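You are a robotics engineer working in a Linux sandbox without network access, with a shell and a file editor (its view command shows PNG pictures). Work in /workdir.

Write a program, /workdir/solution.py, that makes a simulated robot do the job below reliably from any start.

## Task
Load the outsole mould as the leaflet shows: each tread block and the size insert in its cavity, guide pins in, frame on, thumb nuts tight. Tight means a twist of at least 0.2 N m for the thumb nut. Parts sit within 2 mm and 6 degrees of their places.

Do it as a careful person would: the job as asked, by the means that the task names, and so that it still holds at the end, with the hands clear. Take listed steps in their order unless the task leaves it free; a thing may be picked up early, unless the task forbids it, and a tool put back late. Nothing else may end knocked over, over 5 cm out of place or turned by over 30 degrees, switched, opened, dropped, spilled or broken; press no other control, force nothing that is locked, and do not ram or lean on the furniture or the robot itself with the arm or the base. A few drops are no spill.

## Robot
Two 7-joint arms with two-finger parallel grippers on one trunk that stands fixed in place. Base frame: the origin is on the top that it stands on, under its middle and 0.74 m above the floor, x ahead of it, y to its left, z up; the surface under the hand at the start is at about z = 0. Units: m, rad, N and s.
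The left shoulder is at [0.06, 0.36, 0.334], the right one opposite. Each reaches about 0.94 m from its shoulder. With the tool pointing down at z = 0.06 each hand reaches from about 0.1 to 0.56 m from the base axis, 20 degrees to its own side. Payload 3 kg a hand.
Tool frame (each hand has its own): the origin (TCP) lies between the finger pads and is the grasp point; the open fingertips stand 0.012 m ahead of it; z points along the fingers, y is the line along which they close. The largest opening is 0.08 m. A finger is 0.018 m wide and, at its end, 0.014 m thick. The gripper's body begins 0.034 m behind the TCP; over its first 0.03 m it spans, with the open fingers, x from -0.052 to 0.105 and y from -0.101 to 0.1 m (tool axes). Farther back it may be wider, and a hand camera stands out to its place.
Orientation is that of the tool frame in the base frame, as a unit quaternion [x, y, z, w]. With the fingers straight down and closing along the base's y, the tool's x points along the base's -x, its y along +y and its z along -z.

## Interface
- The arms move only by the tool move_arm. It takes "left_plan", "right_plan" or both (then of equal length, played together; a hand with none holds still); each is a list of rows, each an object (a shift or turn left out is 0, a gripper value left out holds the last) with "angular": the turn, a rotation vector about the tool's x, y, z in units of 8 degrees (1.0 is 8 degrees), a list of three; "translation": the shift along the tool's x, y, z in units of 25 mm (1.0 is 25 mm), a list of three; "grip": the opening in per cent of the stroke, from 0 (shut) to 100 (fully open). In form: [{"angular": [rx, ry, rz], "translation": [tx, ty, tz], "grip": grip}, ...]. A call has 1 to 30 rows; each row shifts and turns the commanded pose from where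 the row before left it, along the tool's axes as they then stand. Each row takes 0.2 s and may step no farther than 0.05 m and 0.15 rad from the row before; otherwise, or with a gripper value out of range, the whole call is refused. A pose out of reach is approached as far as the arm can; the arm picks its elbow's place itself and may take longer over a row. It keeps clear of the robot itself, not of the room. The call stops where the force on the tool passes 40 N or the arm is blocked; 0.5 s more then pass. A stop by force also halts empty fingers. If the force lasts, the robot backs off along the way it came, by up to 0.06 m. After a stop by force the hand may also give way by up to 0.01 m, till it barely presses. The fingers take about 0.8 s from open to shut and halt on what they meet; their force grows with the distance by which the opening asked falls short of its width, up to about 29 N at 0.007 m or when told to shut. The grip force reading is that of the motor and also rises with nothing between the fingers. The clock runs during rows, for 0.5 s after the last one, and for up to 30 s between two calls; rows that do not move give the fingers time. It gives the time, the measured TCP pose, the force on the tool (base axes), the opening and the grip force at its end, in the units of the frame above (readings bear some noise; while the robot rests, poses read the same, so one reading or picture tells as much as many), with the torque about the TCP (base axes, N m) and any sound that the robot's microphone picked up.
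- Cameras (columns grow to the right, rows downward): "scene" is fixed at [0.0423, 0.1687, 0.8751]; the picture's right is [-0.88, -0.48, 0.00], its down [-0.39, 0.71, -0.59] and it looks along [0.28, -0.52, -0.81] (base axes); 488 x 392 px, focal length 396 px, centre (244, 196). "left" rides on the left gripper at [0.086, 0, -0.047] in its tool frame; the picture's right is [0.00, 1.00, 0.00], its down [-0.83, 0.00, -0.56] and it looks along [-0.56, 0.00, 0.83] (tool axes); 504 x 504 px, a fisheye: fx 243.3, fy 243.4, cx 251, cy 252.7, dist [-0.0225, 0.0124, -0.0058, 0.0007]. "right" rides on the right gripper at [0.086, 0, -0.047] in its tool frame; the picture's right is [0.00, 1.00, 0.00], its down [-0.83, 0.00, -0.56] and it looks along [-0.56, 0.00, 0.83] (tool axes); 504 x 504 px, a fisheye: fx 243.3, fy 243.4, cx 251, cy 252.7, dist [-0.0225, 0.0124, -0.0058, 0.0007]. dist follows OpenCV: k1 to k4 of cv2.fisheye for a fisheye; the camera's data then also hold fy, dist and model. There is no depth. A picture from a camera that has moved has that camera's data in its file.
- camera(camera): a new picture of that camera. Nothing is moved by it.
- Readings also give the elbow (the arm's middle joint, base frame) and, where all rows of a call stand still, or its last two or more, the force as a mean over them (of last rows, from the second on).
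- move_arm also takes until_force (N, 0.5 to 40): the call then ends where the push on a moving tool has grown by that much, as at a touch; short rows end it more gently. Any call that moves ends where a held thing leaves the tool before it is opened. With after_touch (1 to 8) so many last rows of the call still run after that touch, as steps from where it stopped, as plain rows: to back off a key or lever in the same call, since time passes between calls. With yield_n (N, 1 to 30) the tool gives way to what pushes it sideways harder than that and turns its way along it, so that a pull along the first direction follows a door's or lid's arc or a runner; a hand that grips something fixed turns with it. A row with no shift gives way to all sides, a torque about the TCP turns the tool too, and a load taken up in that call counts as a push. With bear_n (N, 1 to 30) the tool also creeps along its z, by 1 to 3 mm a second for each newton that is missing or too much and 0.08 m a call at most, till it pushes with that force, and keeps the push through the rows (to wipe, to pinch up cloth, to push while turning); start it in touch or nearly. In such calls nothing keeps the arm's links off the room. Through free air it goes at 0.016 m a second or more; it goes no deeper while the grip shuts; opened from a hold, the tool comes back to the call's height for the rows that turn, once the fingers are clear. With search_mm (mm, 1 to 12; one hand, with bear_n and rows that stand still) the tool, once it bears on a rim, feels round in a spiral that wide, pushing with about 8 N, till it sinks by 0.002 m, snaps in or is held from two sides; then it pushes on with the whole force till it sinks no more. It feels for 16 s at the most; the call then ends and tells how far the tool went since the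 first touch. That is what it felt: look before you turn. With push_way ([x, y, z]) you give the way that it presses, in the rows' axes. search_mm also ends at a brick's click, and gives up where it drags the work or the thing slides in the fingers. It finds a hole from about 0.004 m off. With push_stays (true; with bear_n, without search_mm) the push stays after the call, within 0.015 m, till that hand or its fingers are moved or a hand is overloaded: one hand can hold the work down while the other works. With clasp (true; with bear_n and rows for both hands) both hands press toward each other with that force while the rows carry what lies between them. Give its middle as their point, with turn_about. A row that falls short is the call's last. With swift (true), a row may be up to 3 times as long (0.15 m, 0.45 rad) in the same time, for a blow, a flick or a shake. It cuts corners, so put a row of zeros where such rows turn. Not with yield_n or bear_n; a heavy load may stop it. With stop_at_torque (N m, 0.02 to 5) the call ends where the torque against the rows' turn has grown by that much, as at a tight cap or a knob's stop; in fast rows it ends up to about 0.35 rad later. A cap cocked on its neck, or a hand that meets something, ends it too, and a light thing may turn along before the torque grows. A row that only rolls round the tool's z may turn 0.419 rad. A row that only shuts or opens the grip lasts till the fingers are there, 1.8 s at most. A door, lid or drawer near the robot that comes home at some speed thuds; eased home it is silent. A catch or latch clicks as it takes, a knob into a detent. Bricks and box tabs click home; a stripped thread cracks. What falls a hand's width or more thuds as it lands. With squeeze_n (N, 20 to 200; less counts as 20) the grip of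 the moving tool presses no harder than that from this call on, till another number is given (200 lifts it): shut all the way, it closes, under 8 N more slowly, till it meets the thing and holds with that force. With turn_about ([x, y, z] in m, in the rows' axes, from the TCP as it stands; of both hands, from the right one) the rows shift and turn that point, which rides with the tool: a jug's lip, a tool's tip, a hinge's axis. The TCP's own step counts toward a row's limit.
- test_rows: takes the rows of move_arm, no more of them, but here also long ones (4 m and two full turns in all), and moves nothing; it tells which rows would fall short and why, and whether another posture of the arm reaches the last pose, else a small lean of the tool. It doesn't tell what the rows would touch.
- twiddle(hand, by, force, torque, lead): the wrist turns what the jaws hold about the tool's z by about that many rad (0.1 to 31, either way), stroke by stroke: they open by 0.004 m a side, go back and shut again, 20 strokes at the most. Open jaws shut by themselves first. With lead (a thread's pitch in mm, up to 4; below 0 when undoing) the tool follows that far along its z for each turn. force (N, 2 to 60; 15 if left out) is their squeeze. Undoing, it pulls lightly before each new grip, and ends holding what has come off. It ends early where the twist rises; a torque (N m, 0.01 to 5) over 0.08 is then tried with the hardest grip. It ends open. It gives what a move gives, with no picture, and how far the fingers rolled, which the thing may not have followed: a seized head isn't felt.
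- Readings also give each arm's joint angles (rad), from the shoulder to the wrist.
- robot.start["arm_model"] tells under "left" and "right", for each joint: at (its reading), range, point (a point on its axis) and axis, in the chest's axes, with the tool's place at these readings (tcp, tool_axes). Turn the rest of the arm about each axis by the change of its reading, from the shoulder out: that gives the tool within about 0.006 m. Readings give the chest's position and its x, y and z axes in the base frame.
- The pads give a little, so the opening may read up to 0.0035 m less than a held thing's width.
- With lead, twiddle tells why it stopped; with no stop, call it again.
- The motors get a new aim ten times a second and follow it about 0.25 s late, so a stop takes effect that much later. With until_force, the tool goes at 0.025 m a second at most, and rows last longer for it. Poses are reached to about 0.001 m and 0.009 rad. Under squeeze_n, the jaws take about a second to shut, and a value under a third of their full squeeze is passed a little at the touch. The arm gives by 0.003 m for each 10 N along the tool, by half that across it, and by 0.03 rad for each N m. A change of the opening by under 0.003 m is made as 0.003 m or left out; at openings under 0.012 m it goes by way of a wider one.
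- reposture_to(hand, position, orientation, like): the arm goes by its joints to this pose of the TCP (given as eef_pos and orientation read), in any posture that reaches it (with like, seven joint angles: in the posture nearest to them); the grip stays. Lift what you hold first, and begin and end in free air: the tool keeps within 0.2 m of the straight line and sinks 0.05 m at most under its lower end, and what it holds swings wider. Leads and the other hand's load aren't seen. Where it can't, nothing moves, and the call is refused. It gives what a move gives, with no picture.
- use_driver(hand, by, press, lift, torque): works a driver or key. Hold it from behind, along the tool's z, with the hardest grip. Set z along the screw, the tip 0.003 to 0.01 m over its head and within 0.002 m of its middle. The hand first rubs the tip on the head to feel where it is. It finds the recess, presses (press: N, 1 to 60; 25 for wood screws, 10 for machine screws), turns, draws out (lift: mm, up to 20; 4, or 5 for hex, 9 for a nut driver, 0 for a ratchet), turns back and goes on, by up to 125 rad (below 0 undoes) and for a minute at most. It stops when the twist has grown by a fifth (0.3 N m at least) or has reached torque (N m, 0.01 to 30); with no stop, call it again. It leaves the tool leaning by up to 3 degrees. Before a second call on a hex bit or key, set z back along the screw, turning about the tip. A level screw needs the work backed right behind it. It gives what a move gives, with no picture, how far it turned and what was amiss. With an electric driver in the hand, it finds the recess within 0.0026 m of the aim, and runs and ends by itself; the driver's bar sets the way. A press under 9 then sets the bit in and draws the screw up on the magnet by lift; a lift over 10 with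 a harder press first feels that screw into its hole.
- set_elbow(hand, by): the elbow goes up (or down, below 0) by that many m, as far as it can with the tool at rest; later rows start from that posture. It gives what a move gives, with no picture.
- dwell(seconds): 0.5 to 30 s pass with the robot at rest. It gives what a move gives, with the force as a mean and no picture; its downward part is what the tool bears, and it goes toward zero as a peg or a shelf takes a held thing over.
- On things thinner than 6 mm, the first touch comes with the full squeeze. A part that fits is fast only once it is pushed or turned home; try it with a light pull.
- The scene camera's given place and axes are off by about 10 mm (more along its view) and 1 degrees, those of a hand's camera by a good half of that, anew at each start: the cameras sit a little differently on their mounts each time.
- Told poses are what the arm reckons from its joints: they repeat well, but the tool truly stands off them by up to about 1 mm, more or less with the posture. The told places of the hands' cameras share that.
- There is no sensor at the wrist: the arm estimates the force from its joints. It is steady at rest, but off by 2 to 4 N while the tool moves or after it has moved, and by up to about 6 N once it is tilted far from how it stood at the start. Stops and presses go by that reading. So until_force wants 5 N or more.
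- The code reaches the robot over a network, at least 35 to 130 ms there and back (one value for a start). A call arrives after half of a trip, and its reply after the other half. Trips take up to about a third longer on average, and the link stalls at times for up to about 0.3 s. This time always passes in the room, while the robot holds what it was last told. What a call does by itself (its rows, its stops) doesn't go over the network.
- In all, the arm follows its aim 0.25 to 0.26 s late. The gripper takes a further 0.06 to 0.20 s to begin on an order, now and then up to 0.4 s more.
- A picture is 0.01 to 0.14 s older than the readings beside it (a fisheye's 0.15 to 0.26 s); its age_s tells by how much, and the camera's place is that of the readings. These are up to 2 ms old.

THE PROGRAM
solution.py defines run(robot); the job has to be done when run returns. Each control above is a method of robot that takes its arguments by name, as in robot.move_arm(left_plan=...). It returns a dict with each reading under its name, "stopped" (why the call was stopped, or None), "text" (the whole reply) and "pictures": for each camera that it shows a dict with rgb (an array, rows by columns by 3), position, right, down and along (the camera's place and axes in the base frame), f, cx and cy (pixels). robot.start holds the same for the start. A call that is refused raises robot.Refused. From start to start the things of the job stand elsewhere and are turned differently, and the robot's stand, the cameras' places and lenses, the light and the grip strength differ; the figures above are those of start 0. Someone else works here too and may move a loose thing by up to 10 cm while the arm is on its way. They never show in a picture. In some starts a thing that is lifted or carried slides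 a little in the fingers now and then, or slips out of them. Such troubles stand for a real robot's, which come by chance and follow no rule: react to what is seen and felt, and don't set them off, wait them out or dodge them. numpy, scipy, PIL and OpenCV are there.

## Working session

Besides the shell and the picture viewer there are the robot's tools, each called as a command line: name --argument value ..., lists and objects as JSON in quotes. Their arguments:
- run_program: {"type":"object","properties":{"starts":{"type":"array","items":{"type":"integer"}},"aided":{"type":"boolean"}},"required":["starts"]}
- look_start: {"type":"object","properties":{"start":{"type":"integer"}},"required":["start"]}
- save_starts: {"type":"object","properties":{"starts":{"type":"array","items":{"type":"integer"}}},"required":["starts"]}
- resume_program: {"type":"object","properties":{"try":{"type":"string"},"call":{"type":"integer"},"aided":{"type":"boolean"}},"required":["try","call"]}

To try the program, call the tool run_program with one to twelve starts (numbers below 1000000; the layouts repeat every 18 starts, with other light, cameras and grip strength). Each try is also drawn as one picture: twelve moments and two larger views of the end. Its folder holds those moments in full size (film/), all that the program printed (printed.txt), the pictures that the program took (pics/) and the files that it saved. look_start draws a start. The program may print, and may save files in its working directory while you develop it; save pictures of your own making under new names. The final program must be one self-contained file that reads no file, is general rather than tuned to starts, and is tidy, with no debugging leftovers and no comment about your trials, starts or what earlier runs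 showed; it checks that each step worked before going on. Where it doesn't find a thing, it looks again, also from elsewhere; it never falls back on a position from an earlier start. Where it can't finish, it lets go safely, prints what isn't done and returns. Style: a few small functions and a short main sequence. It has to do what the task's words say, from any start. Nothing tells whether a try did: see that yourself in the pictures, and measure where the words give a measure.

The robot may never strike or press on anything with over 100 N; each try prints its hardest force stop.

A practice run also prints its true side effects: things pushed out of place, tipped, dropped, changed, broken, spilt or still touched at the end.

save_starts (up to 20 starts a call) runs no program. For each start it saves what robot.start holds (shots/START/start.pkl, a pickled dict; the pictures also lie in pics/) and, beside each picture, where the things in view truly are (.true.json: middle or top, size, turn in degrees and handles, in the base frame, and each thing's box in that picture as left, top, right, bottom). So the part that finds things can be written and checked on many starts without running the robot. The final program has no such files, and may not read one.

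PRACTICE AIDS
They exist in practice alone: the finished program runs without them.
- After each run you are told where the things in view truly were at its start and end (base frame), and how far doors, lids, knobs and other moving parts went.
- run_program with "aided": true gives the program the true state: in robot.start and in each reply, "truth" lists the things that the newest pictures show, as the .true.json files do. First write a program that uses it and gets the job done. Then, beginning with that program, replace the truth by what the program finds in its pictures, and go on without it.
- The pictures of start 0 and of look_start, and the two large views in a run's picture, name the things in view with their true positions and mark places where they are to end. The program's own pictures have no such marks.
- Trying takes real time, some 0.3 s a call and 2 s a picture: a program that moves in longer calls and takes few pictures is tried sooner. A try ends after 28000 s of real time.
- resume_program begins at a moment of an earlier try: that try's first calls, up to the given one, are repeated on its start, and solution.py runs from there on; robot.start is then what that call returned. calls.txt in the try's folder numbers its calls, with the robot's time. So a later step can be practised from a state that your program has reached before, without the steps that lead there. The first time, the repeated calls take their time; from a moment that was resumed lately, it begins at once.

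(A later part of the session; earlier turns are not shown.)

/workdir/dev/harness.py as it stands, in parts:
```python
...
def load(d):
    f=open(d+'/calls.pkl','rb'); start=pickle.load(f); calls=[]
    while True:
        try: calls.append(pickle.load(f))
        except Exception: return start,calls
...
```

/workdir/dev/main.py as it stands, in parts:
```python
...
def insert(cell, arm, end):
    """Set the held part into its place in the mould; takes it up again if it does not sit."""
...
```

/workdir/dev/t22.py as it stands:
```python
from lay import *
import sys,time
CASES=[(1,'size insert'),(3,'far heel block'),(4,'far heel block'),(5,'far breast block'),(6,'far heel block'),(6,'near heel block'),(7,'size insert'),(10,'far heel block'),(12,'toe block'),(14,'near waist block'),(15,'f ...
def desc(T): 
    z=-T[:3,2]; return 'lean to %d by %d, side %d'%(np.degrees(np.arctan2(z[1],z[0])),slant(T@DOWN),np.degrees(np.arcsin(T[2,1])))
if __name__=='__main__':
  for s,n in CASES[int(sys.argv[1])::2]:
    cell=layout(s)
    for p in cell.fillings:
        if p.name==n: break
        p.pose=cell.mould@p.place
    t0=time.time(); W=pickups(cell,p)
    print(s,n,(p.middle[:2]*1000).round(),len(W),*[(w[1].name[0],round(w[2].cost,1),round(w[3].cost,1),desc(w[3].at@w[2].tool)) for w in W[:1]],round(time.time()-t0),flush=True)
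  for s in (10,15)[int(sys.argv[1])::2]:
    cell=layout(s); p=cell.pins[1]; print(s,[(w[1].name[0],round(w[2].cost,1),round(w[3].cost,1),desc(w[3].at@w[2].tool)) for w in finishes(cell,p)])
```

```bash
cd /workdir; cat src/y_debug.py; cat src/e_cell.py; sed -n 1,108p src/b_parts.py
```

```text
def fmt(T):  #DBG
    s = as_six(T)  #DBG
    return '[%.1f %.1f %.1f | %.1f %.1f %.1f]' % (*s[:3] * 1000, *np.degrees(s[3:]))  #DBG
def truth_of(part, T):  #DBG
    things = [t for t in REC.truth or [] if isinstance(t, dict)]  #DBG
    if not things: return ''  #DBG
    c = apply(T, part.solid.centre)  #DBG
    t = min(things, key=lambda t: np.linalg.norm(c - t['centre']))  #DBG
    if np.linalg.norm(c - t['centre']) > 0.03: return 'TRUE none'  #DBG
    return 'TRUE %s yaw %.0f tilt %s' % (((t['centre'] - c) * 1000).round(1), (t['yaw'] - heading(T) + 180) % 360 - 180, t['tilt'])  #DBG
def mark(cell, text):  #DBG
    import harness  #DBG
    print(text, 'call', REC.n, 't', round(REC.clock))  #DBG
    harness.checkpoint(REC, cell)  #DBG


# ---------------------------------------------------------------- the workplace as the robot knows it

# Where a camera looks at the mould from: the hand's yaw, the distance and the point along the mould.
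STANDPOINTS = [(0, 0.24, -0.08), (90, 0.19, 0.12), (180, 0.19, -0.08), (-90, 0.19, 0.12),
               (0, 0.19, 0.12), (60, 0.24, -0.08), (-60, 0.24, -0.08)]


class Cell:
    """The robot, its latest readings and where things were last seen."""

    def __init__(self, robot):
        self.robot, self.readings = robot, dict(robot.start)
        self.rng = np.random.default_rng(0)
        self.arms = [Arm(self, name) for name in ("left", "right")]
        self.active = self.arms[1]
        self.feet = np.vstack([arm.chain.balls[arm.chain.link == 0] for arm in self.arms])
        self.mould = self.leaflet = None
        self.overview = []
        self.fillings = [cavity_part(name, colour, outline) for name, (_, colour, outline) in CAVITIES.items()]
        self.pins = [guide_pin(f"{end} guide pin", hole) for end, hole in zip(("heel", "toe"), PIN_HOLES)]
        self.frame = Part("frame", "blue", FRAME, (0, 0, 20), 0, FRAME_BULK)
        self.nuts = [thumb_nut(f"{side} thumb nut", stud) for side, stud in zip(("far", "near"), STUDS)]
        self.parts = self.fillings + self.pins + [self.frame] + self.nuts

    def call(self, control, **arguments):
        """Use a control; tells whether a stop that was asked for ended it. Any other stop is trouble."""
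        reply = getattr(self.robot, control)(**arguments)
        self.readings.update(reply)
        stopped = reply["stopped"] or ""
        trouble = "" if "asked" in stopped or "until_force" in arguments and "force" in stopped else stopped
        for arm in self.arms:
            arm.known.clear()
            if f"{arm.name} hand out of reach" in reply["text"]:
                arm.shun(arm.aim)
                arm.aim, trouble = arm.tool, f"the {arm.name} arm falls short"
            if "force" in trouble and f"{arm.name}_plan" in arguments:
                arm.shun(arm.aim)
            if stopped and (f"{arm.name}_plan" in arguments or arguments.get("hand") == arm.name):
                arm.aim = arm.tool
            if arm.load and (arm.gap < 3 * MM or f"({arm.name} hand): the held thing left" in stopped):
                arm.load.part.lose(arm.tool[:3, 3])
                arm.load, trouble = None, f"it slipped out of the {arm.name} hand"
                print('   SLIP at', (apply(inv(self.mould), arm.tool[:3, 3]) * 1000).round(), 'call', REC.n)  #DBG
        if trouble:
            raise Trouble(trouble)
        return bool(stopped)

    def boxes(self):
        """What the arms have to keep clear of."""
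        if self.mould is None:
            return [(shift(z=-0.3), (2, 2, 0.5)), (shift(1.0, 0, 0), (0.42, 2, 0.27))]
        leaflet, half = (self.mould @ shift(y=0.352), 0.27) if self.leaflet is None else (self.leaflet, 0.214)
        board = leaflet @ shift(y=-0.099) @ turn(X, -28) @ shift(0, 0.065, 0.15), (half, 0.065, 0.155)
        return [TABLE, board] + [(self.mould @ T, half) for T, half in NEIGHBOURS.boxes]

    def pieces(self, but=None):
        """The low things on the table as convex pieces, leaving out one part or solid."""
        things = [(MOULD, self.mould), (FITTINGS, self.mould)] + [(p.bulk, p.pose) for p in self.parts if p is not but]
        return [piece for solid, T in things if T is not None and solid is not but for piece in solid.placed(T)]

    def clearance(self, T, gap, part):
        """How far a hand at T with that gap between its fingers keeps from all on the table but the part."""
        balls = hand_balls(T, gap)
        centres, radii = balls[None, :, :3], balls[:, 3]
        margins = np.where(np.arange(len(balls))[::-1] < len(HAND_BALLS), BODY_MARGIN - 2 * MM, FINGER_MARGIN)
        room = min(box_gap(centres, radii, self.boxes()[1:] + MAST)[0] - 2 * MM,
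                   ball_gap(centres, radii + margins, self.feet[None, :, :3], self.feet[:, 3])[0])
        return min(room, piece_gaps(self.pieces(part), balls).min()) if room > 0 else room

    def in_workplace(self, point):
        u, v, _ = apply(inv(self.mould), point)
        return (abs(u) < 0.5 and -0.28 < v and box_gap(point[None, None], np.zeros(1), self.boxes()[1:] + MAST)[0] > 0
                and (np.linalg.norm(self.feet[:, :3] - point, axis=1) > self.feet[:, 3] + 0.01).all())

    def on_mould(self, part):
        return part.middle is not None and bool((abs(apply(inv(self.mould), part.middle)[:2]) < (0.16, 0.075)).all())

    def stand_under(self, part, point):
        """Where a pin would stand in a stand close to a point, if the part is a pin and there is such a stand."""
        near = [self.mould @ T for T in PIN_STANDS if np.linalg.norm((apply(inv(self.mould @ T), point))[:2]) < 0.03]
        return near[0] if near and part in self.pins else None

    def kin(self, colour):
        return [part for part in self.parts if part.colour == colour and not part.done]

    def use(self, arm):
        """Make room for an arm by sending the other to its rest."""
        if abs(arm.other.joints - arm.other.rest).max() > 0.3:
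            arm.other.travel(arm.other.rest)
        self.active = arm

    def peek(self, point, distance, arms=None, yaws=range(0, 360, 30), tilts=(19, 0, 35), aslants=(19,), unlike=()):
        """Take a picture of a point from the handiest pose at that distance, from another side than some views.

        The line of sight is aslant of the fingers; the first of the tilts and of the aslants is preferred."""
        options = []
        for arm, yaw, tilt, aslant in itertools.product(arms or self.arms, yaws, tilts, aslants):
            T = turn(Z, yaw) @ turn(Y, tilt) @ DOWN
            sight = apply(T @ turn(Y, -aslant), Z)
            T[:3, 3] = point - apply(T, arm.lens[:3, 3]) - distance * sight
            likeness = max([sight @ unit(point - view.eye) for view in unlike] + [0.6])
            cost, q = arm.posture_for([T]) if likeness < 0.9 else (np.inf, None)
            if np.isfinite(cost) and arm.leeway(q, self.boxes())[0, 2] > 0.02:
                cost += 0.1 * abs(q - arm.joints).sum() + (arm is not self.active) + 8 * likeness + 20 * arm.dazzled
                options.append((cost + 0.01 * abs(tilt - tilts[0]) + 0.02 * abs(aslant - aslants[0]), arm, q))
        for _, arm, q in sorted(options, key=lambda option: option[0])[:3]:
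            with contextlib.suppress(Trouble):
                return arm.look_from(q)
        return None


def spot_pattern(view, feature, drawing, yaws, near=None):
    """The pose at the mould's top level at which a drawing (outlines and values) best fits a picture's feature."""
    size, (middle, half) = 3 * MM, (view.eye, 0.5) if near is None else (near, 0.24)
    flat, seen, grid = rectify(view, view.rgb, np.append(middle[:2], PLATE_TOP), half, size)
    tone = np.log(flat.clip(0) + 12) @ np.float32(feature)
    tone = cv2.GaussianBlur(np.where(seen, tone - np.median(tone[seen]), 0), (0, 0), 1)
    places = []
    for yaw in yaws:
        pattern = np.zeros((121, 121), np.float32)
        for outline, value in drawing:
            corners = outline @ turn(Z, yaw)[:2, :2].T * MM / size + 60
            cv2.fillPoly(pattern, [np.round(corners * 16).astype(np.int32)], value, shift=4)
        plate = abs(pattern)
        match, mean, square = (cv2.matchTemplate(t, k / plate.sum(), cv2.TM_CCORR) for t, k in (
            (tone, pattern - plate * pattern.sum() / plate.sum()), (tone, plate), (tone ** 2, plate)))
        match /= np.sqrt((square - mean ** 2).clip(0) + 0.02)
        row, column = np.unravel_index(match.argmax(), match.shape)
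        places.append((match.max(), shift(*grid[row + 60, column + 60, :2]) @ turn(Z, yaw)))
    return max(places, key=lambda place: place[0])[1]


def spot_mould(view, yaws, near=None):
    """The mould's pose in one picture, by the pattern of its dark cavities, and how well it fits."""
    T = spot_pattern(view, (1 / 3,) * 3, [(PLATE, 1)] + [(c[2], -1) for c in CAVITIES.values()], yaws, near)
    sight = (view.eye - T[:3, 3]) / view.eye[2]
    fits = [(shift(*sight * rise) @ T, 0) for rise in np.arange(-36, 37, 6) * MM]
    for _ in range(2):
        fits = [fit(MOULD, guess, [view], (8, 8, 8, 1, 1, 2), (5, 4, 3, 2, 1.5)) for guess, _ in fits]
        fits = sorted(fits, key=lambda f: -f[1])[:3]
    return fits[0][0], fits[0][1] * (1.4 if view.dazzled else 1)


def spot_frame(views):
    """The frame's pose, by its blue rails in the first of the views, and how well it fits them all."""
    T = spot_pattern(views[0], (-1, 0, 1), [(oblong(330, 160), -1), (PLATE, 1), (OPENING, -1)], range(0, 360, 3))
    sight = (views[0].eye - T[:3, 3]) / views[0].eye[2]
    guesses = [shift(*sight * (z - 12) * MM + 12 * MM * Z) @ T for z in (0, 12, 24, 36)]
    leans = [turn(X, roll) @ turn(Y, pitch) for roll in (0, 8, -8, 16, -16) for pitch in (0, 6, -6)]
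    for slack, tilts in (((5, 5, 2, 1, 0.5, 2), leans[:1]), ((5, 5, 5, 4, 2, 2), leans)):
        fits = [fit(FRAME, guess @ tilt, views, slack, (6, 4, 3, 2, 1.5)) for tilt in tilts for guess in guesses]
        T, share = max(fits, key=lambda f: f[1])
        if share > 0.7:
            break
    return T, share


def level(T, z=0.0):
    return shift(T[0, 3], T[1, 3], z) @ turn(Z, heading(T))


def find_mould(cell):
    for arm in cell.arms:
        arm.move(shift(-0.06, 0, max(0.36 - arm.aim[2, 3], 0)) @ arm.aim)
    for y in (-0.2, 0.2, -0.45, 0.0, 0.45):
        view = cell.peek(np.array([0.28, y, 0]), 0.4)
        T, share = spot_mould(view, range(0, 360, 4)) if view else (None, 0)
        if share > 0.5:
            cell.mould = level(T)
            return
    raise Trouble("the mould is not to be seen")


def calibrate(cell, arm, trust):
    """Work out how the arm's camera truly sits, from pictures of the mould taken from several sides.

    `trust` weighs the place that the mould is thought to have so far."""
    corners = raised(oblong(0.2, 0.1), PLATE_TOP)
    seen, x, weights = [], np.zeros(9), np.array([0.03] * 6 + [trust, trust, 0.3 * trust])

    def mould(x):
        return cell.mould @ nudge([x[6], x[7], 0, 0, 0, x[8]])

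    def misses(x):
        return np.concatenate([(apply(told @ nudge(x[:6]), local) - apply(mould(x), corners)).ravel()
                               for told, local in seen] + [weights * x])

    for count, (yaw, distance, along) in enumerate(STANDPOINTS):
        if count >= 4 and len(seen) >= 3:
            break
        points = (apply(cell.mould, np.array([-u * arm.chain.side, 0, PLATE_TOP])) for u in (along, 0.0, 0.1))
        view = next(filter(None, (cell.peek(p, distance, [arm], (yaw, yaw - 30, yaw + 30)) for p in points)), None)
        yaws = heading(cell.mould) + np.array([-2, 0, 2])
        T, share = spot_mould(view, yaws, cell.mould[:3, 3]) if view else (None, 0)
        print('   view', yaw, round(share, 2))  #DBG
        if share > 0.62:
            seen.append((view.told, apply(inv(view.pose) @ T, corners)))
            x = least_squares(misses, x, x_scale=0.01).x
            arm.mount = nudge(x[:6])
    if len(seen) < 2:
        raise Trouble(f"the {arm.name} camera does not see the mould")
    print(arm.name, len(seen), 'mount', (x * 1000).round(1), 'rms', (misses(x).std() * 1000).round(2))  #DBG
    cell.mould = mould(x)
    print('mould', cell.mould[:2, 3] * 1000, heading(cell.mould))  #DBG


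# ---------------------------------------------------------------- the parts and the workplace
# The mould's frame lies on the table under its middle: x runs from heel to toe, y away from the robot.

CAVITIES = {  # in the leaflet's order: step, colour, outline (mm)
    "size insert": (2, "brass", [(-41.4, -20.4), (-18.6, -20.4), (-18.7, 8.2), (-24.9, 14.3), (-41.4, 14.4)]),
    "far heel block": (2, "orange", [(-93.3, -2.4), (-87.8, 33.3), (-107.5, 31.5), (-122.7, 19.1), (-128.0, 1.3)]),
    "far breast block": (2, "black", [(-90.2, -2.1), (-55.2, 4.3), (-48.0, 28.7), (-84.8, 33.3)]),
    "near heel block": (2, "black", [(-122.7, -20.1), (-107.5, -32.5), (-86.0, -34.3), (-93.3, -5.4), (-128.0, -1.7)]),
    "near breast block": (2, "grey", [(-82.8, -34.5), (-49.8, -33.5), (-55.3, 1.2), (-90.2, -5.2)]),
    "far waist block": (3, "orange", [(-4.8, -3.1), (32.2, 7.0), (24.9, 40.0), (-10.3, 28.9)]),
    "far ball block": (3, "black", [(35.3, 7.1), (61.8, -2.0), (70.2, 46.5), (45.3, 46.5), (27.7, 40.9)]),
    "near waist block": (3, "black", [(-12.1, -37.8), (25.7, -45.2), (32.2, 3.9), (-4.7, -6.2)]),
    "near ball block": (3, "grey", [(28.7, -45.7), (45.0, -47.5), (67.4, -42.8), (61.7, -5.1), (35.3, 4.0)]),
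    "far front block": (4, "grey", [(64.9, -2.1), (99.6, 4.2), (96.6, 39.8), (73.2, 46.1)]),
    "near front block": (4, "black", [(70.3, -41.9), (102.4, -30.0), (99.8, 1.2), (64.7, -5.3)]),
    "toe block": (4, "orange", [(105.3, -28.1), (120.8, -16.0), (128.4, 4.2), (122.7, 23.0), (99.8, 38.0)]),
}
PLATE_TOP = 20 * MM
PIN_HOLES, STUDS = [(-130, 51), (135, -50)], [(-5, 56), (-45, -56)]
PLATE = oblong(310, 140, bevel=4)
OPENING = np.array([
    (-131, 0.1), (-124.8, -21.5), (-108.2, -35), (-85.2, -36.4), (-47.5, -35.9), (-13.3, -40.1), (46.1, -49.7),
    (68.8, -45.1), (104.3, -32), (122.8, -17.7), (130.9, 4.5), (124.8, 24.7), (98.8, 41.7), (72.3, 48.9), (45.2, 49.1),
    (-12, 31), (-46.4, 31), (-86.2, 36), (-108.5, 33.9), (-124.8, 20.7)])
MOULD = Solid([layers(PLATE, 0, 20)], [(np.array(c[2]), 20, 1) for c in CAVITIES.values()]
              + [(circle(5.4, hole, 16), 20, 1) for hole in PIN_HOLES], spacing=3)
FRAME = Solid([layers(oblong(310, 140, bevel=6), 0, 8)],
              [(OPENING, 8, 1)] + [(circle(5.65, hole, 16), 8, 1) for hole in PIN_HOLES]
              + [(circle(5.05, hole, 16), 8, 1) for hole in STUDS], spacing=3)
FRAME_BULK = Solid([layers(np.array([b, a, (a[0], side), (b[0], side)]), 0, 8)
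                    for a, b in zip(OPENING, np.roll(OPENING, -1, 0)) for side in [70 * np.sign(a[0] - b[0])]]
                   + [layers(oblong(25, 140, (x, 0)), 0, 8) for x in (-142.5, 142.5)], spacing=1000)
PIN_STANDS = [shift(-0.292, 0.2232, 0.004) @ turn(Z, 180), shift(0.292, 0.2232, 0.004)]
PIN_MOUTHS = [T @ shift(z=14 * MM) for T in PIN_STANDS] + [shift(x * MM, y * MM, PLATE_TOP) for x, y in PIN_HOLES]
STAND = Solid([layers(oblong(110, 36, (-32, 0)), -4, 14)], spacing=3)
FITTINGS = Solid([layers(circle(4.5, stud, 8), 20, 37) for stud in STUDS]
                 + [layers(oblong(110, 36, (x, 223.2)), 0, 18) for x in (-260, 260)]
                 + [layers(oblong(13, 140, (x, 166)), 0, 12) for x in (-90, 90)],
                 [(circle(5.5, stand[:2, 3] / MM, 12), 18, 1) for stand in PIN_STANDS], spacing=3)
LEAFLET = Solid([np.array([raised(oblong(420, 193), 0), raised(oblong(420, 4, (0, 50)), 265)])], spacing=5)
NEIGHBOURS = Solid([layers(np.array([(b, c), (b, d), (a, d), (a, c)]), -100, height) for a, b, c, d, height in (
    (408, 460, -12, 102, 163), (418, 450, -23, 113, 163), (398, 462, -182, -84, 26), (408, 452, -166, -103, 78),
    (470, 800, -150, 250, 140), (560, 1100, 240, 470, 270), (-440, -390, -72, 100, 42), (-434, -396, 60, 100, 74),
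    (-470, -378, 135, 220, 50), (-800, -460, -100, 250, 110), (-1100, -520, 240, 470, 270),
    (-2000, 2000, 455, 1000, 2000))], spacing=1000)
LOOKOUTS = np.array([(-0.3, 0.26, 0), (-0.26, -0.06, 0), (0, -0.12, 0), (0, 0.13, 0), (0.25, -0.06, 0), (0.3, 0.26, 0)])

DOWN = turn(Y, 180)
MAST = [(turn(Z, yaw), (0.047, 0.0195, 0.08)) for yaw in (0, 45, 90, 135)] + [
    (shift(-0.04, 0, 0.09), (0.105, 0.026, 0.012)),
    (shift(-0.008, 0, 0.1) @ turn(Y, -13) @ shift(z=0.45), (0.024, 0.02, 0.45))]
TABLE, CLUTTER = (shift(z=-0.5), (2, 2, 0.5)), (shift(z=-0.45), (2, 2, 0.5))
STROKE, SPREAD, LIFT, TOUCH = 0.08, 0.01, 0.025, 11
BODY_MARGIN, FINGER_MARGIN, MAST_MARGIN = 0.036, 0.008, 0.006
FINGERTIPS = raised(oblong(0.018, 0.028), 0.012)


class Part:
    """A loose thing: its shape, its place in the mould and where it was last seen.

    To be put in its place it is gripped with the fingertips above the height `floor` (in mm, like the place)."""

    def __init__(self, name, colour, solid, place, floor, bulk=None, round=False):
        self.name, self.colour, self.solid, self.bulk, self.round = name, colour, solid, bulk or solid, round
        self.place, self.floor = shift(*np.multiply(place, MM)), floor * MM
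        self.core = max(solid.boxes, key=lambda box: box[1].prod())[0][:3, 3]
        self.top = solid.corners[:, 2].max()
        self.turnovers, self.sides = [np.eye(4)], [np.eye(4)]
        self.pose, self.last, self.turned, self.done, self.stuck = None, None, 0, False, False

    @property
    def middle(self):
        return self.last if self.pose is None else apply(self.pose, self.solid.centre)

    def yaws(self, step):
        """The turns about its own axis that make a difference, in steps of degrees."""
        return range(0, 360, 360 if self.round else step)

    def lose(self, near=None):
        """Forget the part's pose but for a hint of where to look."""
        self.last = self.middle if near is None else near
        self.pose, self.done = None, False


def cavity_part(name, colour, outline):
    middle = np.mean(outline, 0)
    body, lug = inset(outline - middle, 0.4), oblong(16, 10, bevel=2)
    if colour == "brass":
        insert = Part(name, colour, Solid([layers(body, 0, 16, (1, 2))]), (*middle, 14), 8)
        insert.sides.append(shift(z=insert.top) @ DOWN)
        return insert
    return Part(name, colour, Solid([layers(body, 0, 10, (2, 3.6)), layers(lug, 10, 20)]), (*middle, 14), 11.5)


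def guide_pin(name, hole):
    solid = Solid([layers(circle(5, corners=16), 0, 45, (1.5, 3.5), (1.5, 3.5))])
    pin = Part(name, "steel", solid, (*hole, 3.5), 24, round=True)
    pin.core = 35 * MM * Z
    pin.turnovers.append(shift(z=pin.top) @ DOWN)
    return pin


def thumb_nut(name, stud):
    bore = circle(4.3, corners=12)
    solid = Solid([layers(circle(8), 0, 7), layers(circle(13.1), 7, 18)], [(bore, 18, 1), (bore, 0, -1)])
    return Part(name, "brass", solid, (*stud, 28), 7, round=True)
```

```bash
cd /workdir/dev; cat calls.py; python3 - <<'E'
import pickle,numpy as np,sys
sys.path.insert(0,'.')
import harness
f=open('../runs/038_start121/calls.pkl','rb')
cs=[]
try:
    while True: cs.append(pickle.load(f))
except EOFError: pass
print(len(cs), type(cs[0]))
E
```

```text
import sys; sys.path.insert(0,'/workdir/dev')
import harness,numpy as np
np.set_printoptions(precision=1,suppress=True,linewidth=200)
d=sys.argv[1]; a,b=int(sys.argv[2]),int(sys.argv[3]); st,calls=harness.load('/workdir/runs/'+d)
for i,(n,k,o) in enumerate(calls,1):
    if a<=i<=b:
        if isinstance(o,str): print(i,n,'REFUSED',o[:150]); continue
        if n=='camera': print(i,'camera',k['camera']); continue
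        h=k.get('hand') or ('left' if 'left_plan' in k else 'right')
        extra=[l for l in o['text'].splitlines() if not l.startswith(('left_','right_','clock','chest','truth'))]
        print(i,n[:6],h[0],{a:b for a,b in k.items() if a not in('left_plan','right_plan','hand','camera','position','orientation','like')} or '','t%.1f'%o['clock'],np.array(o[h+'_eef_pos'])*1000,'gap %.1f'%(o[h+'_finger_gap']*1000),'F',np.array(o[h+'_force']),'T',np.round(o[h+'_ft_torque'],2).tolist(),' '.join(extra)[:int(sys.argv[4]) if len(sys.argv)>4 else 120])
605 <class 'dict'>
```

```bash
cd /workdir/dev; python3 - <<'E'
import pickle,numpy as np,sys
sys.path.insert(0,'.')
import harness
np.set_printoptions(precision=1,suppress=True,linewidth=200)
st,calls=harness.load('/workdir/runs/038_start121')
for i,(n,k,o) in enumerate(calls,1):
    if 80<=i<=108 and not isinstance(o,str):
        t=o.get('truth') or []
        s=''
        for th in t:
            if isinstance(th,dict) and ('mould' in th['name'] and 'frame' not in th['name'] or np.linalg.norm(np.array(th['centre'])[:2]-[0.26,0.058])<0.02): s+=' %s %s %s %s'%(th['name'],np.array(th['centre'])*1000,th['yaw'],th['tilt'])
        print(i,n,np.array(o.get('left_eef_pos',[0,0,0]))*1000,s)
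E
```

```text
80 move_arm [ 118.7 -205.    25.4] 
81 move_arm [ 118.7 -204.9   25.4] 
82 move_arm [ 122.4 -196.1   99.3] 
83 reposture_to [262.   46.2 113.1]  orange tread block [261.  48.  94.] -90.0 1
84 camera [0 0 0]  orange tread block [261.  48.  94.] -90.0 1
85 move_arm [262.4  56.7  64.3]  orange tread block [261.  59.  45.] -90.0 1
86 move_arm [262.3  56.7  52.6]  orange tread block [261.  59.  33.] -90.0 1
87 move_arm [262.2  55.8  43.4]  orange tread block [261.  58.  24.] -90.0 1
88 move_arm [262.4  56.1  52.7]  orange tread block [261.  58.  34.] -90.0 1
89 move_arm [262.3  59.3  52.7]  orange tread block [261.  61.  33.] -90.0 1
90 move_arm [262.   59.1  49. ]  orange tread block [261.  61.  30.] -90.0 2
91 move_arm [262.1  58.9  52.7]  orange tread block [261.  61.  34.] -90.0 2
92 move_arm [262.2  54.   52.4]  orange tread block [261.  56.  33.] -90.0 2
93 move_arm [262.3  53.7  49.4]  orange tread block [261.  55.  30.] -90.0 1
94 move_arm [262.2  53.8  53. ]  orange tread block [261.  56.  34.] -90.0 1
95 move_arm [260.8  56.5  52.8]  orange tread block [260.  58.  34.] -90.0 1
96 move_arm [260.6  56.3  43.3]  orange tread block [259.  58.  24.] -90.0 1
97 move_arm [260.5  56.6  52.9]  orange tread block [259.  58.  34.] -90.0 1
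98 move_arm [263.2  56.4  52.4]  orange tread block [262.  58.  34.] -90.0 1
99 move_arm [263.5  55.4  45.9]  orange tread block [262.  57.  27.] -90.0 1
100 move_arm [263.7  56.4  53.1]  orange tread block [263.  58.  34.] -90.0 1
101 move_arm [262.4  60.2  53.4]  orange tread block [261.  62.  34.] -90.0 1
102 move_arm [262.4  61.3  48.9]  orange tread block [261.  63.  30.] -90.0 1
103 move_arm [262.2  61.3  53.2]  orange tread block [261.  63.  34.] -90.0 1
104 move_arm [262.   51.1  52.5]  orange tread block [261.  53.  34.] -90.0 1
105 move_arm [262.3  50.5  49.5]  orange tread block [261.  52.  30.] -90.0 1
106 move_arm [262.4  51.4  52.4]  orange tread block [261.  53.  33.] -90.0 1
107 move_arm [261.9  46.2 113. ]  orange tread block [261.  48.  94.] -90.0 1
108 reposture_to [203.3 -59.8 107.4] 
```

```bash
cd /workdir; grep -n "" runs/038_start124/log.txt | awk '/heel guide pin call/{f=1} f' | cut -c1-200 | head -130
```

```text
152:heel guide pin call 378 t 649
153:   direct heel guide pin right tilt 0 0 slant 0 0 width 10 0.0 0.3 0.3 
154:   confirm heel guide pin 0.84 [-0.1 0.8 0.0 | 0.0 0.0 -0.0] TRUE [ 0.8 -0.5  0.5] yaw -0 tilt 0
155:   grip 9.4 of 10.0 [-0.2 -0.2 -0.1 | -0.0 0.0 -0.1]
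156:   SLIP at [-291.  223.  115.] call 389
157:heel guide pin: it slipped out of the right hand
158:heel guide pin call 389 t 670
159:   examined heel guide pin 0.42 slant 90 [-279.1  255.7    5. ] 3 TRUE [ 3.5 -1.7  0. ] yaw 101 tilt 90 call 397
160:   relay heel guide pin right tilt 15 15 slant 90 90 width 34 3.9 1.2 0.3 
161:   confirm heel guide pin 0.52 [0.0 -5.7 0.2 | -1.1 -0.0 -0.0] TRUE [-1.3  0.5  0. ] yaw 101 tilt 90
162:heel guide pin: it is not where it was seen
163:heel guide pin call 400 t 697
164:   examined heel guide pin 0.41 slant 90 [-278.2  259.7    5. ] 3 TRUE [-0.5 -0.8  0. ] yaw 85 tilt 90 call 408
165:   relay heel guide pin right tilt 15 28 slant 90 90 width 45 3.1 0.6 1.0 
166:   confirm heel guide pin 0.59 [-0.0 3.2 -0.1 | -0.1 -0.0 -0.0] TRUE [ 2.8 -1.4  0. ] yaw -96 tilt 90
167:heel guide pin: the fingers have no room there
168:heel guide pin call 412 t 724
169:   relay heel guide pin right tilt 15 15 slant 90 90 width 45 1.8 0.7 0.3 
170:   confirm heel guide pin 0.52 [-0.0 5.5 4.5 | -0.4 0.0 -0.0] TRUE [ 7.5 -6.9 -0. ] yaw -91 tilt 90
171:heel guide pin: it is not where it was seen
172:heel guide pin call 414 t 734
173:   examined heel guide pin 0.50 slant 90 [-278.   258.8    5. ] 3 TRUE [ 0.5 -0.6  0. ] yaw 92 tilt 90 call 422
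174:   relay heel guide pin right tilt 15 15 slant 90 90 width 45 1.8 0.6 0.3 
175:   confirm heel guide pin 0.71 [-0.0 5.5 3.1 | -2.2 0.1 -0.0] TRUE [ 5.7 -5.3  0. ] yaw -91 tilt 90
176:heel guide pin: it is not where it was seen
177:heel guide pin call 425 t 768
178:   examined heel guide pin 0.42 slant 90 [-277.9  259.9    5. ] 3 TRUE [-0.7 -0.5  0. ] yaw 87 tilt 90 call 433
179:   relay heel guide pin right tilt 0 14 slant 90 90 width 45 3.0 0.7 0.3 
180:   confirm heel guide pin 0.58 [0.0 5.9 1.2 | 1.7 -0.0 -0.0] TRUE [ 4.2 -2.7 -0. ] yaw 94 tilt 90
181:heel guide pin: it is not where it was seen
182:heel guide pin call 436 t 795
183:   examined heel guide pin 0.44 slant 90 [-278.2  259.2    5. ] 3 TRUE [ 0.  -0.8  0. ] yaw 87 tilt 90 call 444
184:   relay heel guide pin right tilt 0 68 slant 90 90 width 45 3.0 0.9 1.5 
185:   confirm heel guide pin 0.57 [0.0 4.8 -4.4 | -1.7 -0.0 0.0] TRUE [ 4.4 -6.2 -0. ] yaw -83 tilt 90
186:heel guide pin: it is not where it was seen
187:heel guide pin call 447 t 820
188:   examined heel guide pin 0.36 slant 90 [-278.   259.7    5. ] 3 TRUE [-0.4 -0.6  0. ] yaw 84 tilt 90 call 455
189:   spots [[-278, 259]] call 471
190:   examined heel guide pin 0.52 slant 90 [-277.   258.6    5. ] 3 TRUE [0.7 0.4 0. ] yaw 88 tilt 90 call 481
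191:   relay heel guide pin right tilt 15 15 slant 90 90 width 45 1.8 0.6 0.3 
192:   confirm heel guide pin 0.73 [0.0 5.2 0.7 | 0.6 -0.0 -0.0] TRUE [ 5.3 -1.5  0. ] yaw 89 tilt 90
193:heel guide pin: it is not where it was seen
194:heel guide pin call 486 t 904
195:   examined heel guide pin 0.33 slant 90 [-277.4  260.6    5. ] 3 TRUE [-1.3 -0.   0. ] yaw 97 tilt 90 call 494
196:   spots [[-280, 261]] call 510
197:   examined heel guide pin 0.62 slant 90 [-278.7  258.7    5. ] 3 TRUE [ 0.6 -1.3  0. ] yaw 89 tilt 90 call 520
198:   relay heel guide pin right tilt 15 15 slant 90 90 width 45 1.8 0.6 0.3 
199:   confirm heel guide pin 0.70 [0.0 6.5 3.3 | -0.0 0.0 0.0] TRUE [ 6.1 -6.2  0. ] yaw -87 tilt 90
200:heel guide pin: it is not where it was seen
201:heel guide pin call 525 t 991
202:   examined heel guide pin 0.34 slant 90 [-277.7  259.9    5. ] 3 TRUE [-0.7 -0.3  0. ] yaw 85 tilt 90 call 533
203:   spots [[-278, 258]] call 549
204:   examined heel guide pin 0.61 slant 90 [-277.6  258.4    5. ] 3 TRUE [ 0.8 -0.2  0. ] yaw 90 tilt 90 call 559
205:   relay heel guide pin right tilt 15 15 slant 90 90 width 45 1.8 0.6 0.3 
206:   confirm heel guide pin 0.77 [0.1 3.2 1.1 | 0.6 -0.0 0.0] TRUE [ 3.4 -2.   0. ] yaw 90 tilt 90
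207:   grip 44.1 of 45.5 [-0.2 -0.5 -0.6 | 0.1 0.0 -0.0]
208:heel guide pin call 572 t 1086
209:   examined heel guide pin 0.41 slant 90 [-240.2  125.5    5. ] 3 TRUE [-1.3 -0.8  0. ] yaw 91 tilt 90 call 579
210:   relay heel guide pin right tilt 0 0 slant 90 90 width 10 3.0 0.3 0.3 
211:   confirm heel guide pin 0.52 [0.0 2.5 1.2 | -0.9 -0.0 -0.0] TRUE [ 1.8 -0.2 -0. ] yaw -89 tilt 90
212:   grip 9.0 of 10.0 [-0.0 0.5 -0.4 | 0.2 0.0 0.2]
213:   SLIP at [-228.  123.   88.] call 585
214:heel guide pin: it slipped out of the right hand
215:heel guide pin call 585 t 1119
216:   examined heel guide pin 0.53 slant 90 [-220.8  113.9    5. ] 3 TRUE [ 0.3 -0.4  0. ] yaw 90 tilt 90 call 591
217:   relay heel guide pin right tilt 22 68 slant 90 0 width 10 -0.3 0.5 0.8 
218:   confirm heel guide pin 0.42 [-0.0 -2.6 0.3 | -0.1 0.0 0.0] TRUE [-2.2  0.1 -0. ] yaw -82 tilt 90
219:   grip 9.0 of 10.0 [0.4 -0.1 -0.9 | -0.2 -0.0 -0.1]
220:heel guide pin call 603 t 1167
221:   direct heel guide pin right tilt 0 0 slant 0 0 width 10 0.0 0.3 0.3 
222:   confirm heel guide pin 0.80 [-1.2 0.8 -0.0 | -0.0 0.0 0.0] TRUE [-1.  -0.1  0.5] yaw 39 tilt 0
223:   grip 9.4 of 10.0 [0.1 0.0 -0.0 | -0.1 -0.1 0.1]
224:   SLIP at [-240.    0.  110.] call 611
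225:heel guide pin: it slipped out of the right hand
226:heel guide pin call 611 t 1184
227:   examined heel guide pin -0.30 slant 0 [-214.6    1.6   42.5] 3 TRUE none call 617
228:   spots [[-244, 3]] call 632
229:   examined heel guide pin 0.22 slant 0 [-239.9    3.1   22.5] 3 TRUE [ 0.2 -0.4  0.5] yaw -87 tilt 0 call 639
230:   spots [[386, -140], [388, -100], [-318, -193], [386, 84], [386, 4], [224, -203]] call 639
231:   REFUSED 641 reposture_to it found no way there; nothing moved
232:   REFUSED 643 reposture_to it found no way there; nothing moved
233:   REFUSED 645 reposture_to it found no way there; nothing moved
234:   REFUSED 647 reposture_to it found no way there; nothing moved
235:   REFUSED 649 reposture_to it found no way there; nothing moved
236:   REFUSED 651 reposture_to it found no way there; nothing moved
237:   REFUSED 653 reposture_to it found no way there; nothing moved
238:   REFUSED 654 reposture_to it found no way there; nothing moved
239:   REFUSED 656 reposture_to it found no way there; nothing moved
240:   REFUSED 658 reposture_to it found no way there; nothing moved
241:   REFUSED 660 reposture_to it found no way there; nothing moved
242:   REFUSED 662 reposture_to it found no way there; nothing moved
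243:   REFUSED 664 reposture_to it found no way there; nothing moved
244:   REFUSED 666 reposture_to it found no way there; nothing moved
245:   REFUSED 667 reposture_to it found no way there; nothing moved
246:   REFUSED 669 reposture_to it found no way there; nothing moved
247:   REFUSED 671 reposture_to it found no way there; nothing moved
248:   REFUSED 673 reposture_to it found no way there; nothing moved
249:   REFUSED 675 reposture_to it found no way there; nothing moved
250:   REFUSED 677 reposture_to it found no way there; nothing moved
251:   REFUSED 679 reposture_to it found no way there; nothing moved
252:   examined heel guide pin 0.08 slant 90 [-343.3 -196.5    5. ] 3 TRUE none call 692
253:   examined heel guide pin 0.03 slant 90 [390.6 113.9   5. ] 3 TRUE none call 703
254:   examined heel guide pin 0.01 slant 27 [-296.4  212.1   33. ] 3 TRUE none call 712
255:   examined heel guide pin 0.00 slant 90 [-266.9  -27.     5. ] 3 TRUE none call 719
256:   examined heel guide pin -0.30 slant 90 [   2.7 -147.8   29. ] 3 TRUE none call 725
257:   examined heel guide pin 0.00 slant 0 [ 32.7 125.1  42.5] 3 TRUE none call 732
258:   examined heel guide pin 0.00 slant 0 [272.7 -76.4  22.5] 3 TRUE none call 742
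259:   examined heel guide pin -0.15 slant 0 [293.5 226.1  42.5] 3 TRUE [ -3.1   0.9 -15.5] yaw 86 tilt 0 call 752
260:heel guide pin: it is not to be seen
261:heel guide pin call 752 t 1478
262:   spots [[-245, 5]] call 767
263:   examined heel guide pin 0.21 slant 0 [-240.1    2.4   22.5] 3 TRUE [ 0.8 -0.6  0.5] yaw -86 tilt 0 call 774
264:   spots [[388, -142], [388, -102], [386, 86], [386, 4], [-319, -189], [-94, -201]] call 774
265:   REFUSED 776 reposture_to it found no way there; nothing moved
266:   REFUSED 778 reposture_to it found no way there; nothing moved
267:   REFUSED 780 reposture_to it found no way there; nothing moved
268:   REFUSED 782 reposture_to it found no way there; nothing moved
269:   REFUSED 784 reposture_to it found no way there; nothing moved
270:   REFUSED 786 reposture_to it found no way there; nothing moved
271:   REFUSED 787 reposture_to it found no way there; nothing moved
272:   REFUSED 789 reposture_to it found no way there; nothing moved
273:   REFUSED 791 reposture_to it found no way there; nothing moved
274:   REFUSED 793 reposture_to it found no way there; nothing moved
275:   REFUSED 795 reposture_to it found no way there; nothing moved
276:   REFUSED 797 reposture_to it found no way there; nothing moved
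277:   REFUSED 799 reposture_to it found no way there; nothing moved
278:   REFUSED 802 reposture_to it found no way there; nothing moved
279:   REFUSED 803 reposture_to it found no way there; nothing moved
280:   REFUSED 805 reposture_to it found no way there; nothing moved
281:   REFUSED 807 reposture_to it found no way there; nothing moved
```

```bash
cd /workdir/dev; cat pic.py; cat l1.py; cat at.py; python3 calls.py 038_start124 421 425 10 | cut -c1-120;  python3 calls.py 038_start124 482 486 10| cut -c1-120; python3 calls.py 038_start124 633 640 10| cut -c1-120
```

```text
import sys; sys.path.insert(0,'/workdir/dev')
import harness,numpy as np,cv2,os
from cam import *
d=sys.argv[1]; st,calls=harness.load('/workdir/runs/'+d); ims=[]
for a in sys.argv[2:]:
    a=a.split(':'); im=list(calls[int(a[0])-1][2]['pictures'].values())[0]['rgb']
    if len(a)>1:
        x,y,s=map(int,a[1].split(',')); im=cv2.resize(im[max(y-s//2,0):y+s//2,max(x-s//2,0):x+s//2],(504,504),interpolation=cv2.INTER_CUBIC)
    ims.append((255*(im/255.)**0.8).astype(np.uint8))
if os.path.exists('/workdir/v/a.png'): os.remove('/workdir/v/a.png')
save('a',tile([ims[i:i+3] for i in range(0,len(ims),3)]))
from at import *
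run='033_start32'; st,calls=harness.load('/workdir/runs/'+run)
def views_upto(cell,n):
    out=[]
    for k in range(n,0,-1):
        if calls[k-1][0]=='camera':
            name,pic=list(calls[k-1][2]['pictures'].items())[0]; arm=cell.arms[name=='right']
            v=View(pic,arm.mount); v.tool=v.told@inv(arm.lens); g=[c[2][name+'_finger_gap'] for c in calls[:k] if c[0]!='camera' and isinstance(c[2],dict)][-1]
            v.screens=hand_screen(g).placed(v.tool); out.append(v)
            if len(out)==3: return out
for n,uv in ((350,(-292,223)),(373,(-307,230)),(382,(-31,-1)),(395,(-57,0)),(403,(-69,2)),(413,(-77,0)),(446,(-306,231)),(576,(-305,230)),(483,(-95,122))):
    cell=cell_at(run,343); pin=cell.pins[0]; main.REC=cell.robot; cell.robot.truth=calls[n-1][2].get("truth"); t=time.time()
    identify(cell,[pin],apply(cell.mould,np.array([*uv,20])*MM),views_upto(cell,n))
    if pin.pose is not None and n==350:
        arm,h,b,e=relay_plan(cell,pin,finishes(cell,pin),False); print(arm.name,desc(b.at@h.tool),slant(e.at),h.cost,b.cost,e.cost,fmt(h.tool))
from sv import *
import harness,pickle,time
from t22 import desc
def cell_at(run,n,upto=None):
    """the cell as it stood at checkpoint n of a run (readings up to call `upto`)"""
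    d='/workdir/runs/'+run; r=harness.Replay(d); states=pickle.load(open(d+'/states.pkl','rb'))
    cell=Cell(r); harness.restore(cell,states[n])
    for c in r.calls[:upto or n]:
        if c[0]!='camera' and isinstance(c[2],dict): cell.readings.update(c[2])
    if upto:
        for a in cell.arms: a.aim=a.tool
    cell.P={p.name:p for p in cell.parts}
    return cell
421 repost r  t751.0 [501.1 220.6 104.2] gap 55.0 F [ 0.5 -1.2  1.1] T [0.18, -0.01, 0.06] 
422 camera right
423 repost r  t765.4 [466.4 304.8 284. ] gap 55.0 F [-1.3 -1.3  0. ] T [0.14, -0.08, -0.33] 
424 repost r  t767.7 [491.8 230.   87.1] gap 55.0 F [0.  2.1 2.5] T [-0.2, 0.06, -0.19] 
425 camera right
482 repost l  t896.0 [499.3 329.6 232.4] gap 0.0 F [-0.4  0.3  0.9] T [-0.15, 0.11, 0.09] 
483 repost l  t897.9 [354.3 566.2 360.2] gap 0.0 F [ 1.3 -0.1 -0.3] T [-0.07, 0.23, 0.05] 
484 repost r  t900.4 [ 450.  -262.5  359.4] gap 55.0 F [-0.9 -1.5  2. ] T [0.12, -0.3, 0.11] 
485 repost r  t903.7 [492.2 228.   86.8] gap 55.0 F [ 0.8 -0.7  2.1] T [0.18, 0.16, 0.14] 
486 camera right
633 repost l  t1232.2 [266.7 164.2  93.3] gap 0.0 F [1.6 1.  0.4] T [-0.22, 0.23, 0.27] 
634 camera left
635 repost l  t1235.4 [303.3 195.4  53.3] gap 0.0 F [0.  0.2 0.7] T [-0.06, 0.18, 0.12] 
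636 camera left
637 repost l  t1240.1 [382.5 141.7 148. ] gap 0.0 F [ 0.1 -0.9 -0.2] T [-0.02, 0.27, 0.13] 
638 repost l  t1242.9 [279.  195.1  96.2] gap 0.0 F [ 0.7 -0.6  0. ] T [0.13, 0.29, -0.02] 
639 camera left
640 repost l  t1252.2 [ 413.3 -193.   262.7] gap 0.0 F [-1.2 -2.5 -0.1] T [0.31, 0.19, 0.09] 
```

```bash
cd /workdir/dev; python3 pic.py 038_start124 425:251,330,200 486:251,330,200 425 634:251,250,200 636:251,250,200 639:251,250,200
```

```text
(no output)
```

View /workdir/v/a.png

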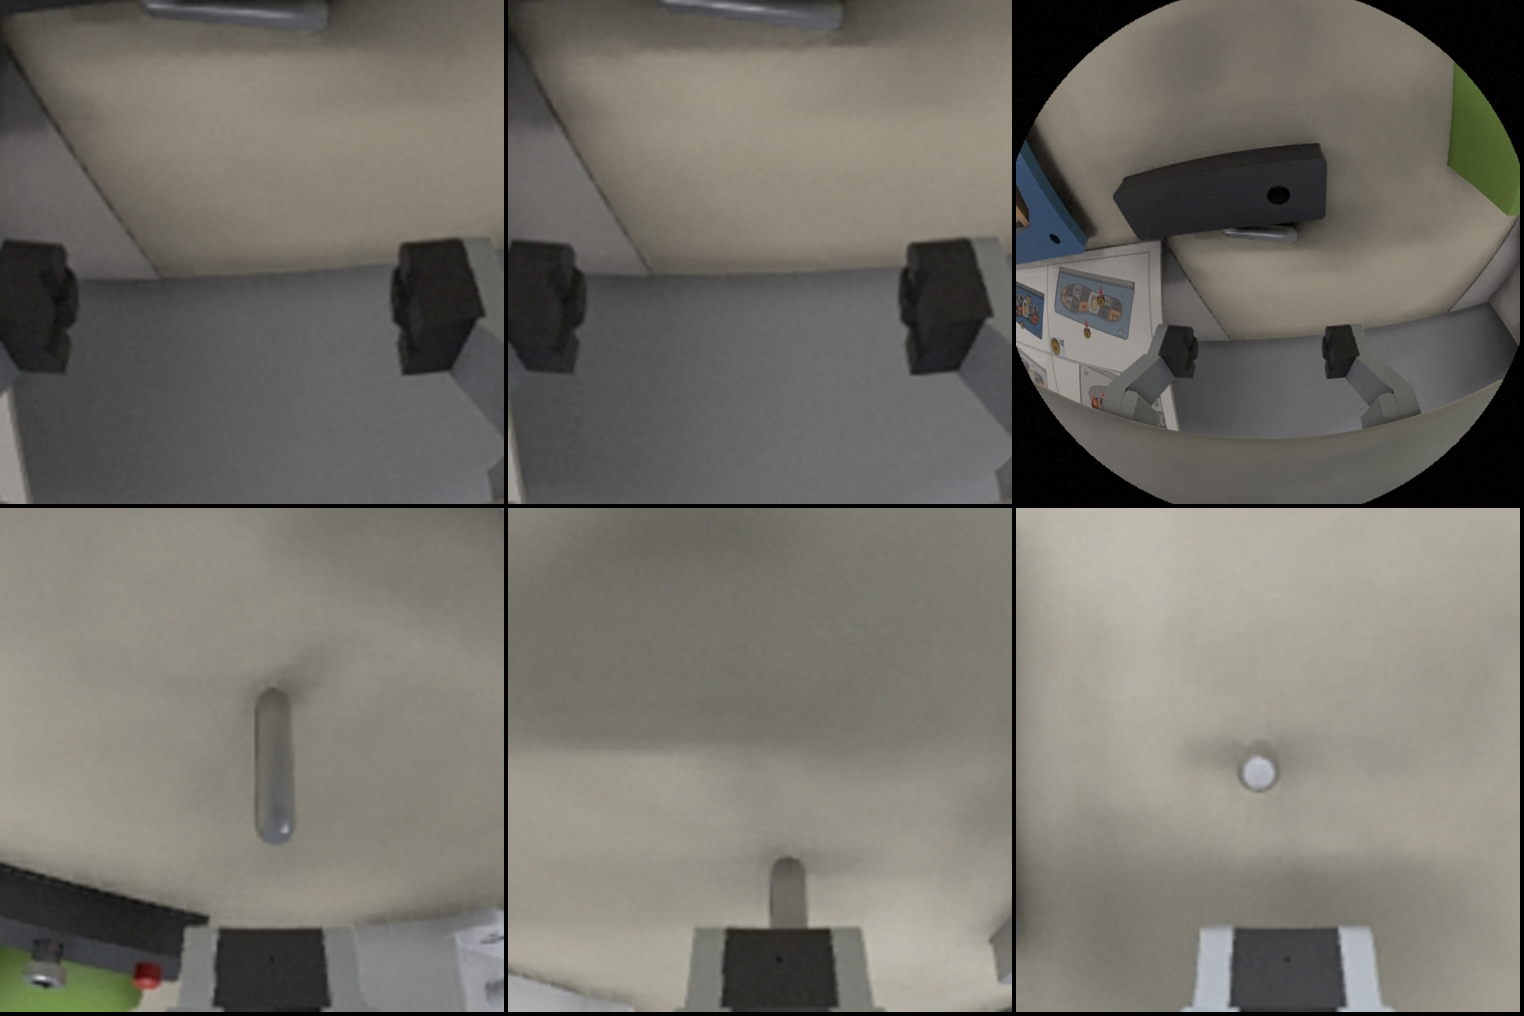

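```bash
cd /workdir/dev; cat b9.py; cat > cs.py <<'E'
import glob,re,numpy as np,collections
rows=collections.defaultdict(list)
for f in sorted(glob.glob('/workdir/runs/0[23]*/log.txt')):
    if int(f.split('/')[3][:3])<26: continue
    ex={}; plan=None
    for l in open(f):
        m=re.match(r'\s+(examined|noticed) (.*?) (-?\d\.\d\d) .*TRUE \[(.*?)\] yaw (\S+) tilt (\d+)',l)
        if m: ex[m[2]]=(np.array(m[4].split(),float),m[1])
        m=re.match(r'\s+(direct|relay) (.*?) (left|right) tilt (\d+) \d+ slant (\d+)',l)
        if m: plan=(m[2],int(m[4]),int(m[5]))
        m=re.match(r'\s+confirm (.*?) (-?\d\.\d\d) \[(.*?)\] TRUE \[(.*?)\] yaw (\S+) tilt (\d+)',l)
        if m and plan and plan[0] in ex:
            kind='pin' if 'pin' in plan[0] else 'nut' if 'nut' in plan[0] else 'block'
            e=ex.pop(plan[0])
            rows[kind,'odd' if plan[2]>10 else 'up','steep' if plan[1]>35 else '',e[1]].append((np.linalg.norm(e[0][:2]),np.linalg.norm(np.array(m[4].split(),float)[:2]),float(m[2])))
for k,v in sorted(rows.items()):
    v=np.array(v); print(k,len(v),'before',np.percentile(v[:,0],[50,90,100]).round(1),'confirm',np.percentile(v[:,1],[50,90,100]).round(1),'share',np.percentile(v[:,2],[0,10,50]).round(2))
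E
python3 cs.py
```

```text
from bench import *
import sys,io,contextlib,re
out={}
for i in eval(sys.argv[1]):
    c=CASES[i]; cell,part,views=setup(c); rng=np.random.default_rng(i)
    point=c['centre']*[1,1,0]+np.append(unit(rng.normal(size=2))*20*MM,0.02)
    fr=[t for v in c['views'] for t in v['truth'] if 'frame' in t['name']]
    if fr and fr[0]['tilt']<2 and cell.frame.pose is not None:
        T=shift(*fr[0]['centre'])@turn(Z,fr[0]['yaw'])@shift(z=-.004)
        if apart(T,cell.frame.pose)[0]>.003: cell.frame.pose=T; print('[frame %d]'%i,end='')
    f=io.StringIO()
    with contextlib.redirect_stdout(f): identify(cell,[part],point,views)
    s=float(re.search(r' (-?\d\.\d\d) slant',f.getvalue())[1]); r=right(c,part,part.pose) if part.pose is not None else (False,0,0)
    out[i]=(part.pose,cell.frame.pose)
    if not r[0] or s<0.55 and 'pin' not in c['name']: print('%d%s%s%.2f'%(i,c['name'][:9],'+' if r[0] else '-(%.0f,%.0f)'%r[1:],s),end='  ',flush=True)
pickle.dump(out,open('/workdir/dev/b9_%d.pkl'%(i%2),'wb'))
('block', 'odd', '', 'examined') 36 before [ 1.4  9.3 23.6] confirm [ 1.8  9.6 28.3] share [0.25 0.3  0.64]
('block', 'odd', 'steep', 'examined') 6 before [3.3 3.9 4.4] confirm [2.5 6.8 9.1] share [0.25 0.3  0.42]
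('block', 'up', '', 'examined') 25 before [ 0.7  2.7 19. ] confirm [ 0.9  6.6 16.1] share [0.49 0.53 0.76]
('block', 'up', '', 'noticed') 464 before [1.  2.  5.3] confirm [0.8 1.7 6.3] share [0.48 0.75 0.83]
('block', 'up', 'steep', 'examined') 26 before [0.7 1.1 1.2] confirm [0.9 1.4 3.8] share [0.33 0.46 0.63]
('block', 'up', 'steep', 'noticed') 112 before [1.2 1.9 3.1] confirm [0.9 1.6 7.8] share [0.37 0.62 0.82]
('nut', 'odd', '', 'examined') 29 before [0.7 1.4 2.2] confirm [0.9 1.3 2.2] share [0.41 0.57 0.75]
('nut', 'odd', 'steep', 'examined') 8 before [0.6 1.6 2.3] confirm [0.7 2.7 5.2] share [0.52 0.58 0.68]
('nut', 'up', '', 'examined') 39 before [ 0.6  1.2 23.7] confirm [ 0.7  1.6 22.4] share [0.51 0.65 0.73]
('pin', 'odd', '', 'examined') 28 before [ 1.  16.2 21.4] confirm [ 4.6 12.9 22.9] share [0.12 0.36 0.53]
('pin', 'up', '', 'examined') 3 before [18.1 19.5 19.9] confirm [18.  18.9 19.1] share [0.26 0.29 0.39]
```

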